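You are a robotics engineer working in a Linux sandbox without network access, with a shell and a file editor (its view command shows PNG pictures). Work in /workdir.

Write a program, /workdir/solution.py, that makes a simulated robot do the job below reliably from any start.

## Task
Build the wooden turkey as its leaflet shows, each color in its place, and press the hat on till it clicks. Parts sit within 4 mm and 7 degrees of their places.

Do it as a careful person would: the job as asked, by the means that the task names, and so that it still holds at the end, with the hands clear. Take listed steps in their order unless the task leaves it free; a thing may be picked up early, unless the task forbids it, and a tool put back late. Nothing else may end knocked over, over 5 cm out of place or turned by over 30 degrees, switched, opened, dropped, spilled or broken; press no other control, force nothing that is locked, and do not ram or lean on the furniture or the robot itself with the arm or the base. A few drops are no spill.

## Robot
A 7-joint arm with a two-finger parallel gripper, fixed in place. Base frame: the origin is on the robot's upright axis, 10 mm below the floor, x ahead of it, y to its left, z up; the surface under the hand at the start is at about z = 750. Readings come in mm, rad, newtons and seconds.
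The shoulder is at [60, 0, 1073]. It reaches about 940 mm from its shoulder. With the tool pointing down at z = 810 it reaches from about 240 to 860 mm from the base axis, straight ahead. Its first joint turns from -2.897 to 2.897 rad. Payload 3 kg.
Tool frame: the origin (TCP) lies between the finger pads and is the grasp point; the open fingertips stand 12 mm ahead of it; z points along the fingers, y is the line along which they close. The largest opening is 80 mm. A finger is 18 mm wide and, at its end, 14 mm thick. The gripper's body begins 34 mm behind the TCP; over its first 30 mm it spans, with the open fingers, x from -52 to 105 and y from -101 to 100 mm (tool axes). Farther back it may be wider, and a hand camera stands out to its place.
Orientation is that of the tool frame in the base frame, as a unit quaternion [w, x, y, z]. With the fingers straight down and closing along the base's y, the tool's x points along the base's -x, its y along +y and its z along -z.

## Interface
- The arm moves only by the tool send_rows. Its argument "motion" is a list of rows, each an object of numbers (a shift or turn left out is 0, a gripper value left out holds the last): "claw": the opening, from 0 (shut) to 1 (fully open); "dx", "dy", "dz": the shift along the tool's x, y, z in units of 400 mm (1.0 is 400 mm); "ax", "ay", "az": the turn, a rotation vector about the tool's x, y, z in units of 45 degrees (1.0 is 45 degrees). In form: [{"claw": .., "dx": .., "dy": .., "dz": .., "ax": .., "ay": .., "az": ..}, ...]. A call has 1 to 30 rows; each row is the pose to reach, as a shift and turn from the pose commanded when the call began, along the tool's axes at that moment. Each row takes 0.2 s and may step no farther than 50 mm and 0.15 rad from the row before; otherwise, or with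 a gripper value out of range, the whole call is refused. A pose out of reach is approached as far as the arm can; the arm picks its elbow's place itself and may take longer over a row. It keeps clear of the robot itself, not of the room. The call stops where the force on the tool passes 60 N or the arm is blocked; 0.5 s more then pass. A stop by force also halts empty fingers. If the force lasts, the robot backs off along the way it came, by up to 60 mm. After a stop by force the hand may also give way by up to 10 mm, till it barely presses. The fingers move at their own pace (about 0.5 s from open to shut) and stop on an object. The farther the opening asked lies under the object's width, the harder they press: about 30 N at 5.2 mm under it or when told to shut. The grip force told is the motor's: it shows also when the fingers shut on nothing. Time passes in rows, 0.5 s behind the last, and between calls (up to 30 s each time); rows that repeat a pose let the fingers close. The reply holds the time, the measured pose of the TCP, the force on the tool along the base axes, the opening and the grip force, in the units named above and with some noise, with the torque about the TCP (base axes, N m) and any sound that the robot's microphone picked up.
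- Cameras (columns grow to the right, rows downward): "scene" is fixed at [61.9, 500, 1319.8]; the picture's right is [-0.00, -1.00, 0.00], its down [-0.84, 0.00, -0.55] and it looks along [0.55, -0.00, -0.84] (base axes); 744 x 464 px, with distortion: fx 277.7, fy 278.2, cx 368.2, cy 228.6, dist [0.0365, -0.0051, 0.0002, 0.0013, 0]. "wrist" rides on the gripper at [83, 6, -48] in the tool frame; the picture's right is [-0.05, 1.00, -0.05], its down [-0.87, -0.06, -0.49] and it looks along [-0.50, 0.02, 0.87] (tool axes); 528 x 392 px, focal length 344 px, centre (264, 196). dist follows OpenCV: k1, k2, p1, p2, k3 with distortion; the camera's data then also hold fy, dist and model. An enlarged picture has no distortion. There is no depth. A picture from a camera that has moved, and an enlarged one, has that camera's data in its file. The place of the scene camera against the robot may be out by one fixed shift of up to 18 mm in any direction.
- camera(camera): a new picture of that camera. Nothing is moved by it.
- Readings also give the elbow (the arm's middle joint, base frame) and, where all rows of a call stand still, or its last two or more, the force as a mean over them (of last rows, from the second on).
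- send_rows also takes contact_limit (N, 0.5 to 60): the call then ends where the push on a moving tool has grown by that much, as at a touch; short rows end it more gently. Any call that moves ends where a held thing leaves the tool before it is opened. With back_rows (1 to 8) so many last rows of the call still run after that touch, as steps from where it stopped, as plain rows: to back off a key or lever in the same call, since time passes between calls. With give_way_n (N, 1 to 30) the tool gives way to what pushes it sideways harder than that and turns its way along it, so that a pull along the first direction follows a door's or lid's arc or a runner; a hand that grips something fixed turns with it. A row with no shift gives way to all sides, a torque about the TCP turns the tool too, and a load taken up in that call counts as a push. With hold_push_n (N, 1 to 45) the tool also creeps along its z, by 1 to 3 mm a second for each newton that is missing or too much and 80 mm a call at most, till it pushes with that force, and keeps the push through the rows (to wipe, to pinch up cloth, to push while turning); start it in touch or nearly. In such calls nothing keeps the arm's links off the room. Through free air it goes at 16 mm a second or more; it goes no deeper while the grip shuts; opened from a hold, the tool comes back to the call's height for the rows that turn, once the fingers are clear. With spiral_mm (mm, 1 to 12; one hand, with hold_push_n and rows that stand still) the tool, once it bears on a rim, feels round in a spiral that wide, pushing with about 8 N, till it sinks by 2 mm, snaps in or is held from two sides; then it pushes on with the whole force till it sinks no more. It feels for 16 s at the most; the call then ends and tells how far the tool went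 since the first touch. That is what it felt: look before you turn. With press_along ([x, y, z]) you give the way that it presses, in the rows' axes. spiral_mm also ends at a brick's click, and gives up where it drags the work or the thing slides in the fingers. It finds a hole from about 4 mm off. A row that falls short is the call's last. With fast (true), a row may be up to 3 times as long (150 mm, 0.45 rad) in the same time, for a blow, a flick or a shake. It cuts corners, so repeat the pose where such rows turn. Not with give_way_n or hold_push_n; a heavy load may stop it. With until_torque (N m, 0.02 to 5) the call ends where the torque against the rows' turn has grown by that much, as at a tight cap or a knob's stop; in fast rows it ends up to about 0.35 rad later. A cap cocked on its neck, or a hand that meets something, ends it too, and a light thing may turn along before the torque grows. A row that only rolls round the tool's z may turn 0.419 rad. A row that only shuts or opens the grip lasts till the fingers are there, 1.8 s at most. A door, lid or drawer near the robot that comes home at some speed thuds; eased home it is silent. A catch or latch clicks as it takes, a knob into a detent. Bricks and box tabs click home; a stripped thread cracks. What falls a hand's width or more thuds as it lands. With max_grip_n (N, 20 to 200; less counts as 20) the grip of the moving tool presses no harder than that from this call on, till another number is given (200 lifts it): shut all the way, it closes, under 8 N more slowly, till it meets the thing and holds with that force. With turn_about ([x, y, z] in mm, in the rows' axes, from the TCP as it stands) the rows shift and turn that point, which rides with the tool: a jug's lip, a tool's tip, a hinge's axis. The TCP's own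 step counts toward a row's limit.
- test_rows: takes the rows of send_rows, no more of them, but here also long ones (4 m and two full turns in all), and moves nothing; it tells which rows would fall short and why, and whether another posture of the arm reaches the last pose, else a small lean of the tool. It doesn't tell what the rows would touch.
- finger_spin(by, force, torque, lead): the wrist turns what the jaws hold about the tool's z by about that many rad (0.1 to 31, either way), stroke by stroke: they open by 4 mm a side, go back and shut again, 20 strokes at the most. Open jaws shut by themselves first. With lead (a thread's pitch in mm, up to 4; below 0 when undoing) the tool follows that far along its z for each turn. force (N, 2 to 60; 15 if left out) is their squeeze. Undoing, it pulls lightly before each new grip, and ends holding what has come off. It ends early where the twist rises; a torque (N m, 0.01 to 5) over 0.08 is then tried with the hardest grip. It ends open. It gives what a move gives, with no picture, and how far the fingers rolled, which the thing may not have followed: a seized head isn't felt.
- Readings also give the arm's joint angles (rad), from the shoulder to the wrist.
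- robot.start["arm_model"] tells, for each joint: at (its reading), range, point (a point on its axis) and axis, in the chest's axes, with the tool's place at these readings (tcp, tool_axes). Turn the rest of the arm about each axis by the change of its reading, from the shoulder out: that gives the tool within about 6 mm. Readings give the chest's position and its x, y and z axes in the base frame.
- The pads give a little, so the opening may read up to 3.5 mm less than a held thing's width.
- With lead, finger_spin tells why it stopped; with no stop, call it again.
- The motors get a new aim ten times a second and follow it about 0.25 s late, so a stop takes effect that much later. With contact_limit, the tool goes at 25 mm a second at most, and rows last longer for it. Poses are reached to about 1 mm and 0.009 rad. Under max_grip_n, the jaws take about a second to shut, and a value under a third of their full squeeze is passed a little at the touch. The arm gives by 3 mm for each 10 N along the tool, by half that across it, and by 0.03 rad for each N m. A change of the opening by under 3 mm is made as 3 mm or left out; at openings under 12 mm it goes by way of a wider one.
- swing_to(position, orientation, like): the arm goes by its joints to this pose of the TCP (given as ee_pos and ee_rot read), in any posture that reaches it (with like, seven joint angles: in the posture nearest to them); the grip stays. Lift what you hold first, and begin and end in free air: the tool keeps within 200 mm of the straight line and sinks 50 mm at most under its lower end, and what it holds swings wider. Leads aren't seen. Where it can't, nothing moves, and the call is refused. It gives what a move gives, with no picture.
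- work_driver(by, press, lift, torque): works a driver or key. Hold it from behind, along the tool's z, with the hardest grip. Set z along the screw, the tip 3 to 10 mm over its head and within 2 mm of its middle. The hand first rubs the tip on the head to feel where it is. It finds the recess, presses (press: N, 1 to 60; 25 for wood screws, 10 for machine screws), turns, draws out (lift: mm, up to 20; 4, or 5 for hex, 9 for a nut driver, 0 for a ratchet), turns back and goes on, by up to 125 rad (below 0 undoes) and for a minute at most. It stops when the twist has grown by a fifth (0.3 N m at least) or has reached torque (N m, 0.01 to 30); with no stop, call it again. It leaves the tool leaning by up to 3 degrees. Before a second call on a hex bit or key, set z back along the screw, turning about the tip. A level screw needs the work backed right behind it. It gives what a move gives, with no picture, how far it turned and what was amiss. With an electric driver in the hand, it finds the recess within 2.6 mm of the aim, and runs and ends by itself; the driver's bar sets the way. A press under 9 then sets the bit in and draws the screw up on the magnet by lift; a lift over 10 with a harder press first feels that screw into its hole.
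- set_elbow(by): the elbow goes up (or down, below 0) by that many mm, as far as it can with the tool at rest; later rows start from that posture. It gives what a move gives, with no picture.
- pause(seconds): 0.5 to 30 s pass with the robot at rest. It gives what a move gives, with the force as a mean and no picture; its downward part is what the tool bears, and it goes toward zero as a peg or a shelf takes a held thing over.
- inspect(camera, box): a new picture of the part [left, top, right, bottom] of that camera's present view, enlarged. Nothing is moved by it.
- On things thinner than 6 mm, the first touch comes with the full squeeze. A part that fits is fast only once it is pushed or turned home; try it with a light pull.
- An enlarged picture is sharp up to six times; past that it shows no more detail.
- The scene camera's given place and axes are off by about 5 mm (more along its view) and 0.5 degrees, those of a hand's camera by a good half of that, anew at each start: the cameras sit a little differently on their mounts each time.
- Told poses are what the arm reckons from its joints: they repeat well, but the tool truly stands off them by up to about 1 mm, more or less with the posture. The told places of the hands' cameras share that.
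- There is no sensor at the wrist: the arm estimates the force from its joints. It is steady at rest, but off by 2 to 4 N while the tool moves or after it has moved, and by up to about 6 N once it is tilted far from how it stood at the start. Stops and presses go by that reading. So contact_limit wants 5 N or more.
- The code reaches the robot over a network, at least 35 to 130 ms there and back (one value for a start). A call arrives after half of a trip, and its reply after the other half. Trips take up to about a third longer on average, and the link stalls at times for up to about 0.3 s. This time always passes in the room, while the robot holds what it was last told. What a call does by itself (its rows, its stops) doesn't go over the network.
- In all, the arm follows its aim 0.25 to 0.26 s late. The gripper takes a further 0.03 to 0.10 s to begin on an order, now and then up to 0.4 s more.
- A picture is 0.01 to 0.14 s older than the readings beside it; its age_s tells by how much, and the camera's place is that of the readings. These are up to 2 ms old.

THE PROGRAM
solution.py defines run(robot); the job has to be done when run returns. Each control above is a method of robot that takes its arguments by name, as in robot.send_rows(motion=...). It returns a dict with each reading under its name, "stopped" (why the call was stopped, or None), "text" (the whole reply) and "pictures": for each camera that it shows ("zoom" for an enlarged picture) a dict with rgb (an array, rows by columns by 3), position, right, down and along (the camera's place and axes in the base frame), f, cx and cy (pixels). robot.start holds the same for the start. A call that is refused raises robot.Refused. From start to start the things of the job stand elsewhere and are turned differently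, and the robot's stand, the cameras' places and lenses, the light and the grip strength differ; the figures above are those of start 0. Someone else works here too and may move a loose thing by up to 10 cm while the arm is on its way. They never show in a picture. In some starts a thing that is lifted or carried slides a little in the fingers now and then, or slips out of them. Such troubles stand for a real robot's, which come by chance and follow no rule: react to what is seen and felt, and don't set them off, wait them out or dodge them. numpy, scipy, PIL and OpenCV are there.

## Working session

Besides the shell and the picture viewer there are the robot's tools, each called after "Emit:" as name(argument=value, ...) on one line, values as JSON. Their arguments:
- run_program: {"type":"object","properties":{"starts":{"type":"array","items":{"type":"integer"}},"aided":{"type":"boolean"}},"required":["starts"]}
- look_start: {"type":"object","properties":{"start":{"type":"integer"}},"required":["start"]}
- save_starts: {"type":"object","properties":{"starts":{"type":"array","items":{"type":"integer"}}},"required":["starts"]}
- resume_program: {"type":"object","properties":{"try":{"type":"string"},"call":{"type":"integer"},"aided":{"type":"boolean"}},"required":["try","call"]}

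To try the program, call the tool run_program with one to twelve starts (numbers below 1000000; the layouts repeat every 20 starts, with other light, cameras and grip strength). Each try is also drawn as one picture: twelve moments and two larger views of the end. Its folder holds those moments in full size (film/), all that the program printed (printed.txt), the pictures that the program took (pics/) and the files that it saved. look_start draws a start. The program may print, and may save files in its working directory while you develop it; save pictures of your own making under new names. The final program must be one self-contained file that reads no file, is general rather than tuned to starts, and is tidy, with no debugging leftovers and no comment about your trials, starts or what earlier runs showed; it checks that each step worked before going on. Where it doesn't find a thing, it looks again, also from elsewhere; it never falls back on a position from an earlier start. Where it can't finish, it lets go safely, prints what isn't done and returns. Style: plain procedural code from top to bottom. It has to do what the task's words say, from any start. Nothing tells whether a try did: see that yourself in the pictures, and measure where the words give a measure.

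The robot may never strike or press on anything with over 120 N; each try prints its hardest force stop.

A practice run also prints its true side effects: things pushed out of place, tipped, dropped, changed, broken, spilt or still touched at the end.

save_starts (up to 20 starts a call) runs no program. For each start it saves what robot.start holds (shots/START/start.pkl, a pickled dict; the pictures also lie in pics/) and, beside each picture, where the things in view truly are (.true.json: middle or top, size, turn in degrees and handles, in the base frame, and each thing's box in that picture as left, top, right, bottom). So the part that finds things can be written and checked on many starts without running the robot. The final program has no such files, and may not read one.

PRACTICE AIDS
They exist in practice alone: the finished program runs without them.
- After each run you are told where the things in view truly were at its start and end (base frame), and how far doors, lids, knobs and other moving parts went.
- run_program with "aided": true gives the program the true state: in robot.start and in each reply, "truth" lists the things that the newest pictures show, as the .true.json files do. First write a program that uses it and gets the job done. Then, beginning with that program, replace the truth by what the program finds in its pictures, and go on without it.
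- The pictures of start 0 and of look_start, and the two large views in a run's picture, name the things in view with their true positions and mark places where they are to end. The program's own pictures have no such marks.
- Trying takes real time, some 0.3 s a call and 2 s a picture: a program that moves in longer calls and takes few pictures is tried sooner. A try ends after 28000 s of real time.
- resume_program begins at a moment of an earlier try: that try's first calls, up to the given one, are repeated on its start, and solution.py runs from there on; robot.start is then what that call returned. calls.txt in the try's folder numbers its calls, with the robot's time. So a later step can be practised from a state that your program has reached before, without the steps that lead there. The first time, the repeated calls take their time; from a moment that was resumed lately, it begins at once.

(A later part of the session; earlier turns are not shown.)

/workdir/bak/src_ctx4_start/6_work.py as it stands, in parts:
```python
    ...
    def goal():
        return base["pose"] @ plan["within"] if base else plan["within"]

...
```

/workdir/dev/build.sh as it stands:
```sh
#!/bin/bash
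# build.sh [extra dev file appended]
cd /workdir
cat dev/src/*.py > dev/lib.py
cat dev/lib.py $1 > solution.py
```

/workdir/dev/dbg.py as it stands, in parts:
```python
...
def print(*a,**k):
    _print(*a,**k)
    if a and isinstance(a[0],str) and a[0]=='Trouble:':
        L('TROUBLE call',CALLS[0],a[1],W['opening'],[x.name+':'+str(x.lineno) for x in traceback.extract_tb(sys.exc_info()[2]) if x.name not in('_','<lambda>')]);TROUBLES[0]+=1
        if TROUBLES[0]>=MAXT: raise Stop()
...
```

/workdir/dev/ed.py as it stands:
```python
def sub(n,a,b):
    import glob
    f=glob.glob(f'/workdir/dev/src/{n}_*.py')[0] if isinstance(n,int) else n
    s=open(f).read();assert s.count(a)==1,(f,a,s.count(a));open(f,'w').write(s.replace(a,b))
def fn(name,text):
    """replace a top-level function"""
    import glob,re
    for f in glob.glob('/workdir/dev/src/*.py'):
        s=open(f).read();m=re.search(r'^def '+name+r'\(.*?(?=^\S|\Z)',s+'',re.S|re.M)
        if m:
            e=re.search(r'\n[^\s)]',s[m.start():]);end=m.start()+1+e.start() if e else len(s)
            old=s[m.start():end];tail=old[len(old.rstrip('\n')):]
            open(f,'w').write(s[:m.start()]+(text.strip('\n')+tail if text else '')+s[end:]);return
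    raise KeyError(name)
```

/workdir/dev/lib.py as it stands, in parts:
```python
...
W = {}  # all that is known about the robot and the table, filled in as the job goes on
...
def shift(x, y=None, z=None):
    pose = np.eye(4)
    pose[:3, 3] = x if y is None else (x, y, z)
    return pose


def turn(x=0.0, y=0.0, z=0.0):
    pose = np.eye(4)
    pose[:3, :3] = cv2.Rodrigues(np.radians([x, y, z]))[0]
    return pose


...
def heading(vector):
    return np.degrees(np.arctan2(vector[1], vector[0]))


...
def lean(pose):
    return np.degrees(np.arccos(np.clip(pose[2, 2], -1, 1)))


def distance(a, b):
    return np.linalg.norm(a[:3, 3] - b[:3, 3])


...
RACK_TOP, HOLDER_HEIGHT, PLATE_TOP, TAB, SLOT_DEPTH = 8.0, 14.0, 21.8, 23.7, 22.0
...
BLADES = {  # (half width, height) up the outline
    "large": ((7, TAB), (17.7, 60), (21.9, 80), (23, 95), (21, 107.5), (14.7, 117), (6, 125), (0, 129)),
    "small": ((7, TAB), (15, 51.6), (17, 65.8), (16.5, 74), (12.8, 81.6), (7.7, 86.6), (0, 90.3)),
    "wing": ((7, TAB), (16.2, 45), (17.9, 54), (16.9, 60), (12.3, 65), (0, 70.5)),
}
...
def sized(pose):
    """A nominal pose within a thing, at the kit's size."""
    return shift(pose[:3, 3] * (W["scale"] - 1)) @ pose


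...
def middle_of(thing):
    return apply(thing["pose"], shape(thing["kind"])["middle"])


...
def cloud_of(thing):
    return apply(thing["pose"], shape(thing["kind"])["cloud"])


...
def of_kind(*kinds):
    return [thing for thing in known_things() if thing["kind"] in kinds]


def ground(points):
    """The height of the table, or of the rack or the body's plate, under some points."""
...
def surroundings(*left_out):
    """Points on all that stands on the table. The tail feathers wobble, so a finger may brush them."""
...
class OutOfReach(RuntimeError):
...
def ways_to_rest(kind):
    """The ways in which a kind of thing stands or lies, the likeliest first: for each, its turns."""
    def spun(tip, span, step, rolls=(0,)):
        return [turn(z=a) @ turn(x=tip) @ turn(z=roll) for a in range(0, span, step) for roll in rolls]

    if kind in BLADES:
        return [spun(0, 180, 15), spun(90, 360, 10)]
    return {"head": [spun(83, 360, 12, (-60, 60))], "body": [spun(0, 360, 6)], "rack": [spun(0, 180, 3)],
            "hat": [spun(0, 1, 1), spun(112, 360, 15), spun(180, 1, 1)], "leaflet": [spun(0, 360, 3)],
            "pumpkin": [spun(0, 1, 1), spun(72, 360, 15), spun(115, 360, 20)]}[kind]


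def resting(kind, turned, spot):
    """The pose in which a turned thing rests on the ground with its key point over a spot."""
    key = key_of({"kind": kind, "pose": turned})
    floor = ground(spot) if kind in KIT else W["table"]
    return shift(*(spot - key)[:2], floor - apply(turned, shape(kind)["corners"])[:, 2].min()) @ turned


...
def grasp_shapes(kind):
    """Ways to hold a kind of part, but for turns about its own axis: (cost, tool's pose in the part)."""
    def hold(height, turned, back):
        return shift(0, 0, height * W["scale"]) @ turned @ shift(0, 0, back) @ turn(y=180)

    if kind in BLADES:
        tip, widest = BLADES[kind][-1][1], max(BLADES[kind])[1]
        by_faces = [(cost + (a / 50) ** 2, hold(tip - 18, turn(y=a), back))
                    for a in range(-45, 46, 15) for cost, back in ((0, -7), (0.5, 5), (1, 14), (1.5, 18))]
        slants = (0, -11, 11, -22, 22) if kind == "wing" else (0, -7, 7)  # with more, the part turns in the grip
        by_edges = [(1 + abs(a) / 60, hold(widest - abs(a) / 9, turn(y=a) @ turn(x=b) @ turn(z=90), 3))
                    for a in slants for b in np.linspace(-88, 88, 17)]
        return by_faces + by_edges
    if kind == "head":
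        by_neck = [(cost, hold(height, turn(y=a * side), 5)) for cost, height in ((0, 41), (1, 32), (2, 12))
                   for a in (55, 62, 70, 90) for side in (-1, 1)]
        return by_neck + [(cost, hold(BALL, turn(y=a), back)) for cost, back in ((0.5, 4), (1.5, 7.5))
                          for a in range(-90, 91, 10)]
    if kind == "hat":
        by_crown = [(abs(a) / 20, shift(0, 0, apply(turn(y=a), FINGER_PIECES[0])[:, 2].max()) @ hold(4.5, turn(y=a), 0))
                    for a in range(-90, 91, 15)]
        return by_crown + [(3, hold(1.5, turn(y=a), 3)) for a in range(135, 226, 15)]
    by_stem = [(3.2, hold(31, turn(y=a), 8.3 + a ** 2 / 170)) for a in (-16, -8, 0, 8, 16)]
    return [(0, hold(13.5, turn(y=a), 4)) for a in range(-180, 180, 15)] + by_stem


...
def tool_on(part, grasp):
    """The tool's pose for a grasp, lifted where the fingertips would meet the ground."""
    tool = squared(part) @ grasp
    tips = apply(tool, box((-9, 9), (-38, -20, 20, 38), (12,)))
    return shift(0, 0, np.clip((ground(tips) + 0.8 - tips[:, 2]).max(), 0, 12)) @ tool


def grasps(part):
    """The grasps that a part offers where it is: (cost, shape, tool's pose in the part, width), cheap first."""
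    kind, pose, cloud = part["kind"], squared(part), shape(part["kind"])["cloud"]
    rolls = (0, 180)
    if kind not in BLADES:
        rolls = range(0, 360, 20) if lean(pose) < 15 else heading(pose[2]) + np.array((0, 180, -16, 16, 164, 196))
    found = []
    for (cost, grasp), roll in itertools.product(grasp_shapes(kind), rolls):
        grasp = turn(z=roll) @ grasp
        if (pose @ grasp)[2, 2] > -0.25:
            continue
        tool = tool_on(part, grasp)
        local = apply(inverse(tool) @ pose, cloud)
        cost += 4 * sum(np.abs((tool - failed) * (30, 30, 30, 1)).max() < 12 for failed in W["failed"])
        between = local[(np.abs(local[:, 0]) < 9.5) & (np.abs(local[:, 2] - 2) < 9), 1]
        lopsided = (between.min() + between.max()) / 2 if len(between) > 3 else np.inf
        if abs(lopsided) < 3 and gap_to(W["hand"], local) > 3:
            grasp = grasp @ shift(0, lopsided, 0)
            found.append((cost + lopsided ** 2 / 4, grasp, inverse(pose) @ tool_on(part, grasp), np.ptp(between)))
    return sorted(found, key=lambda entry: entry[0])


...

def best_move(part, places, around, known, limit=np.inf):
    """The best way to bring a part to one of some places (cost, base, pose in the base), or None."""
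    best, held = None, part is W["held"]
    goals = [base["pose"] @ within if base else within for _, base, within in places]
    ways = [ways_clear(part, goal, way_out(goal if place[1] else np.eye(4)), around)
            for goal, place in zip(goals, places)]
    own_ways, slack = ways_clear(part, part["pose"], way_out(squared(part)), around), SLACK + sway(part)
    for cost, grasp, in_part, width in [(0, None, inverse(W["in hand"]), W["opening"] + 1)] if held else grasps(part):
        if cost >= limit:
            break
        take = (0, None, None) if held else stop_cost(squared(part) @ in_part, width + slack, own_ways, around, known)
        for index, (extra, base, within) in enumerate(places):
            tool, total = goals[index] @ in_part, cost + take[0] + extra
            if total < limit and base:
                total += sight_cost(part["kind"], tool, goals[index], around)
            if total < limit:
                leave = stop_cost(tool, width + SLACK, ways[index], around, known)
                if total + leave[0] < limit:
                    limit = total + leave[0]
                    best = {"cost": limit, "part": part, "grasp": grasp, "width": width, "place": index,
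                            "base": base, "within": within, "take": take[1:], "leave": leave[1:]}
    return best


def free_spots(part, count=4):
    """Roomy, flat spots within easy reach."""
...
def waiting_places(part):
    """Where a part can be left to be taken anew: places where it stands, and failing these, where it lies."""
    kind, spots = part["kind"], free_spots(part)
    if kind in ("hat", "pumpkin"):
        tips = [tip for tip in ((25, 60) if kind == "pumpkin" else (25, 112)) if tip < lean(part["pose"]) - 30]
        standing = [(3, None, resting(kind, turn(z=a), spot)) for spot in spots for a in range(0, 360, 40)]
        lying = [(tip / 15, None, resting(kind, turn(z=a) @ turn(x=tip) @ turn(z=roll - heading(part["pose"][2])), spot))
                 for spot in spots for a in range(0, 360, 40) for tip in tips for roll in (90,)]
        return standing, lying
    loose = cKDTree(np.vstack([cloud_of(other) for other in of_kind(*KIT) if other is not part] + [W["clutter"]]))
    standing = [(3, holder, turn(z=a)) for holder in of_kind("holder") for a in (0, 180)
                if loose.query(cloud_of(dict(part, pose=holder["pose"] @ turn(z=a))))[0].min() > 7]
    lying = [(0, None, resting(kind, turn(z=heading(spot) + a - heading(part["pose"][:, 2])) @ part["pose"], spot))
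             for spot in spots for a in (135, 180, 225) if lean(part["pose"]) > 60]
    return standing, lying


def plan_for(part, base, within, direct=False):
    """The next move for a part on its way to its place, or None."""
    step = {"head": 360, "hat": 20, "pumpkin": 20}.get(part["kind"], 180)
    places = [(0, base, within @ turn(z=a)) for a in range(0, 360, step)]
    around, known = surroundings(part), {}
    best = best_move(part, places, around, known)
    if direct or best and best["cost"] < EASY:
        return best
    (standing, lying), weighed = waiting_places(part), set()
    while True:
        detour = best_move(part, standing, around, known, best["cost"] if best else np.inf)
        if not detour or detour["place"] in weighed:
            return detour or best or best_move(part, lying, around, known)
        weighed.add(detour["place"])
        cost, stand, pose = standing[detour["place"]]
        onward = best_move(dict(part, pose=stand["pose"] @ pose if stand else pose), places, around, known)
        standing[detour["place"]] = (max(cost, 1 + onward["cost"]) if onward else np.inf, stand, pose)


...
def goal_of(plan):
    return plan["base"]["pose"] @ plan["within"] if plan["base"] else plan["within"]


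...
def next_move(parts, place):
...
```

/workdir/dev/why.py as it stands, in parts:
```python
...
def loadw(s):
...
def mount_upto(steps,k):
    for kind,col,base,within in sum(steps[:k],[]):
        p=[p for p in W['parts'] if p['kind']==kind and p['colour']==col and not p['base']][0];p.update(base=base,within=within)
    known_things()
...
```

View /workdir/view/s.png

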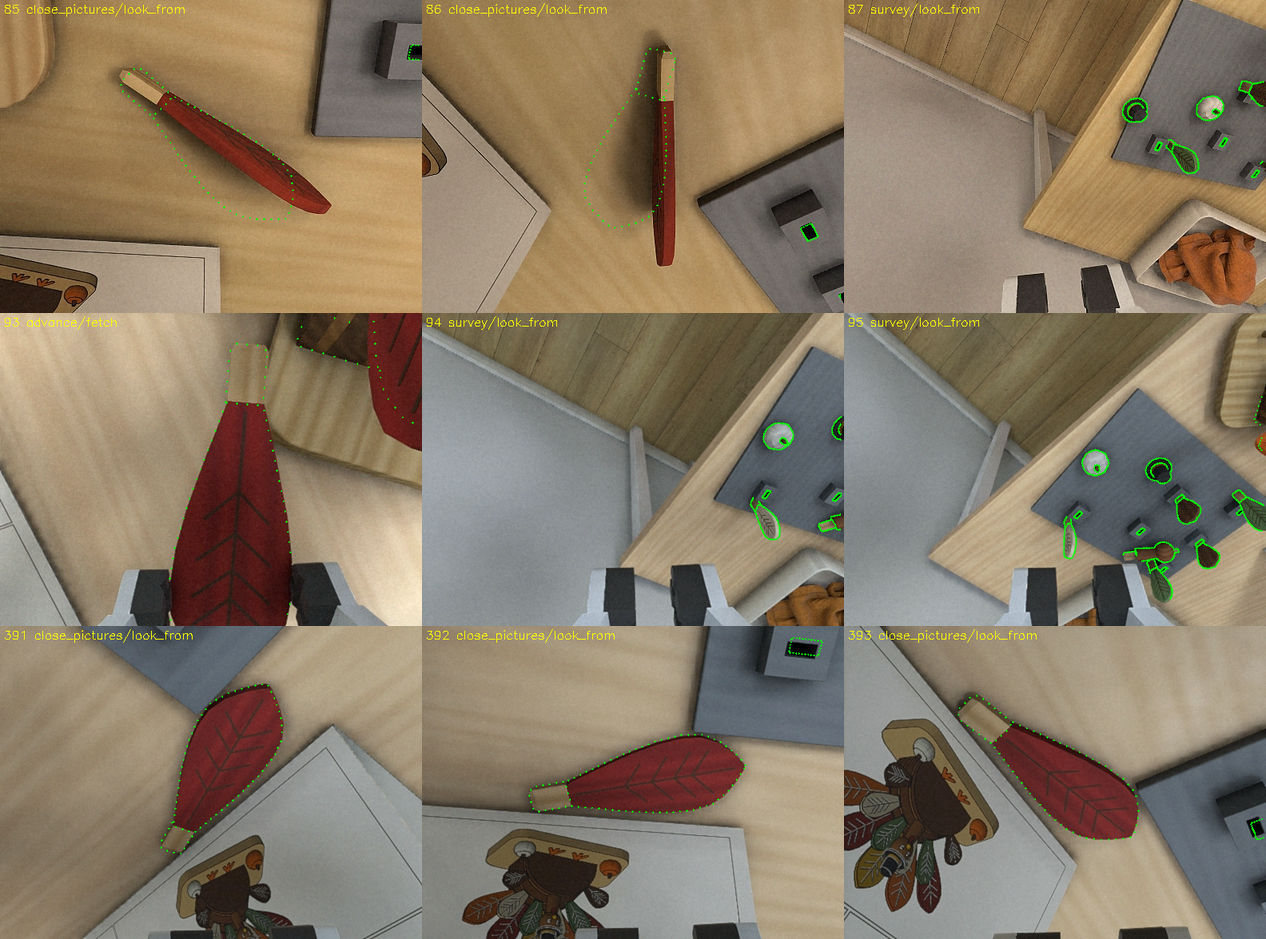

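```bash
cd /workdir/dev; cat > /tmp/e.py <<'E'
from ed import *
sub(4,'return [spun(0, 180, 15), spun(90, 360, 10)]','return [spun(0, 180, 15), spun(90, 360, 10), spun(79, 360, 10, (90,))]')
sub(5,'''        return by_faces + by_edges
''','''        by_tab = [(8, hold(13, turn(x=b * side) @ turn(z=90), 3)) for b in (70, 90, 110) for side in (-1, 1)]
        return by_faces + by_edges + by_tab
''')
sub(5,'''        cost += 4 * sum(''','''        if kind in BLADES:  # off the ground, a slanted hand would hold it by the fingers' corners only
            cost += distance(tool, pose @ grasp) * max(0, 165 - lean(tool)) / 20
        cost += 4 * sum(''')
sub(5,'''    standing = [(3, holder, turn(z=a)) for holder in of_kind("holder") for a in (0, 180)
                if loose.query(cloud_of(dict(part, pose=holder["pose"] @ turn(z=a))))[0].min() > 7]
    lying = [(0, None, resting(kind, turn(z=heading(spot) + a - heading(part["pose"][:, 2])) @ part["pose"], spot))
             for spot in spots for a in (135, 180, 225) if lean(part["pose"]) > 60]
    return standing, lying
''','''    standing = [(3, holder, turn(z=a)) for holder in of_kind("holder") for a in (0, 180)]
    level = turn(z=-heading(pose[:, 2])) @ pose
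    if kind in BLADES:
        level = turn(z=90) @ turn(x=90) @ turn(z=180 * (pose[2, 1] < 0))
        on_top = sized(shift(-0.61 * BLADES[kind][-1][1], 0, HOLDER_HEIGHT + 3)) @ level
        if abs(pose[2, 1]) > 0.9 and middle_of(part)[2] < ground(middle_of(part)) + 12:
            standing += [(4, None, holder["pose"] @ turn(z=a) @ on_top) for holder in of_kind("holder") for a in range(0, 360, 90)]
    lying = [(0, None, resting(kind, turn(z=heading(spot) + a) @ level, spot)) for spot in spots for a in (135, 180, 225)]
    return [[place for place in places if loose.query(cloud_of(dict(part, pose=pose_at(*place[1:]))))[0].min() > 7]
            for places in (standing, lying if lean(level) > 60 else [])]
''')
sub(5,'''    """Where a part can be left to be taken anew: places where it stands, and failing these, where it lies."""
    kind, spots = part["kind"], free_spots(part)
''','''    """Where a part can be left to be taken anew: good places, and failing these, spots where it can lie."""
    kind, pose, spots = part["kind"], part["pose"], free_spots(part)
''')
sub(5,'''if tip < lean(part["pose"]) - 30]''','''if tip < lean(pose) - 30]''')
sub(5,'''turn(z=roll - heading(part["pose"][2])), spot))
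                 for spot in spots for a in range(0, 360, 40) for tip in tips for roll in (90,)]''','''turn(z=90 - heading(pose[2])), spot))
                 for spot in spots for a in range(0, 360, 40) for tip in tips]''')
sub(5,'''def best_move(''','''def pose_at(base, within):
    return base["pose"] @ within if base else within


def best_move(''')
sub(5,'''[base["pose"] @ within if base else within for _, base, within in places]''','''[pose_at(base, within) for _, base, within in places]''')
sub(5,'''pose=stand["pose"] @ pose if stand else pose)''','''pose=pose_at(stand, pose))''')
sub(6,'''    return plan["base"]["pose"] @ plan["within"] if plan["base"] else plan["within"]''','''    return pose_at(plan["base"], plan["within"])''')
E
PYTHONPATH=$PYTHONPATH:. python /tmp/e.py; cd ..; dev/build.sh dev/dbg.py; cat > dev/t_lying.py <<'E'
from why import *
rng=np.random.default_rng(int(sys.argv[1]));N=int(sys.argv[2]);kinds=sys.argv[3].split(',')
for it in range(N):
    s=f'w{rng.choice([40,41,43,50,51,53,54,55,56,57,58])}';steps=loadw(s);kind=kinds[it%len(kinds)]
    k=['large','small','wing','head','hat','pumpkin'].index(kind);i=rng.integers(len(steps[k]));mount_upto([sum(steps[:k],[])+steps[k][:i]],1);place=steps[k][i]
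    part=[p for p in W['parts'] if p['kind']==kind and p['colour']==place[1] and not p['base']][0];a=middle_of(part);b=middle_of(W['body']);around=surroundings(part)
    while True:
        u=rng.random();spot=a*u+b*(1-u)+rng.normal(0,60,3);ways=ways_to_rest(kind);wi=rng.choice([1,1,1,2]) if kind in BLADES else rng.integers(len(ways))
        part['pose']=resting(kind,ways[wi][rng.integers(len(ways[wi]))],spot);c=cloud_of(part)
        if around.query(c)[0].min()>4 and (c[:,2]>ground(c)-.5).all() and np.hypot(*spot[:2])>420: break
    out=f'{it} {s} {kind}{i} way{wi}';t0=time.time()
    for n in range(5):
        try: m=next_move([part],place)
        except RuntimeError: out+=' FAIL';pickle.dump((dict(W,shapes={}),part,place),open(f'/tmp/fail{sys.argv[1]}_{it}.pkl','wb'));break
        T=tool_on(part,m['grasp']);goal=pose_at(m['base'],m['within'])
        out+=f" >{m['base']['kind'] if m['base'] else 'top' if goal[2,3]-W['table']>20 and kind in BLADES else 'spot%.0f'%lean(goal)}:{m['cost']:.0f}(w{m['width']:.0f},t{180-lean(T):.0f})";part['pose']=goal
        if m['base'] is place[2]: break
    print(out,round(time.time()-t0),flush=True)
E
export OMP_NUM_THREADS=1 OPENBLAS_NUM_THREADS=1; timeout 560 python dev/t_lying.py 0 9 large,small,wing > /tmp/a.txt 2>&1 & timeout 560 python dev/t_lying.py 1 9 wing,small,large > /tmp/b.txt 2>&1; wait; cat /tmp/a.txt /tmp/b.txt
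```

```text
0 w57 large3 way2 FAIL 0
1 w55 small1 way1 >body:5(w33,t2) 0
2 w56 wing1 way2 >holder:8(w6,t34) >body:2(w34,t16) 7
3 w40 large1 way1 >top:16(w14,t0) >body:5(w45,t2) 1
4 w41 small2 way1 >holder:7(w34,t2) >body:2(w6,t0) 23
5 w43 wing1 way1 >holder:10(w35,t2) >body:2(w35,t11) 36
6 w58 large1 way1 FAIL 0
7 w43 small0 way1 >top:10(w34,t24) >body:3(w34,t35) 2
8 w55 wing0 way1 >top:13(w13,t0) >body:4(w35,t35) 22
0 w53 wing1 way2 >holder:7(w6,t34) >body:4(w33,t16) 25
1 w50 small3 way2 FAIL 0
2 w56 large1 way1 FAIL 0
3 w50 wing1 way1 >holder:16(w35,t24) >body:2(w34,t16) 24
4 w54 small1 way1 FAIL 0
5 w58 large1 way1 >top:15(w13,t0) >body:6(w43,t24) 1
6 w43 wing1 way1 >spot90:9(w14,t0) >holder:9(w35,t13) >body:2(w35,t16) 68
7 w57 small3 way1 >holder:13(w33,t2) >body:4(w6,t0) 25
8 w55 large4 way1 >holder:10(w44,t13) >body:1(w6,t0) 11
```

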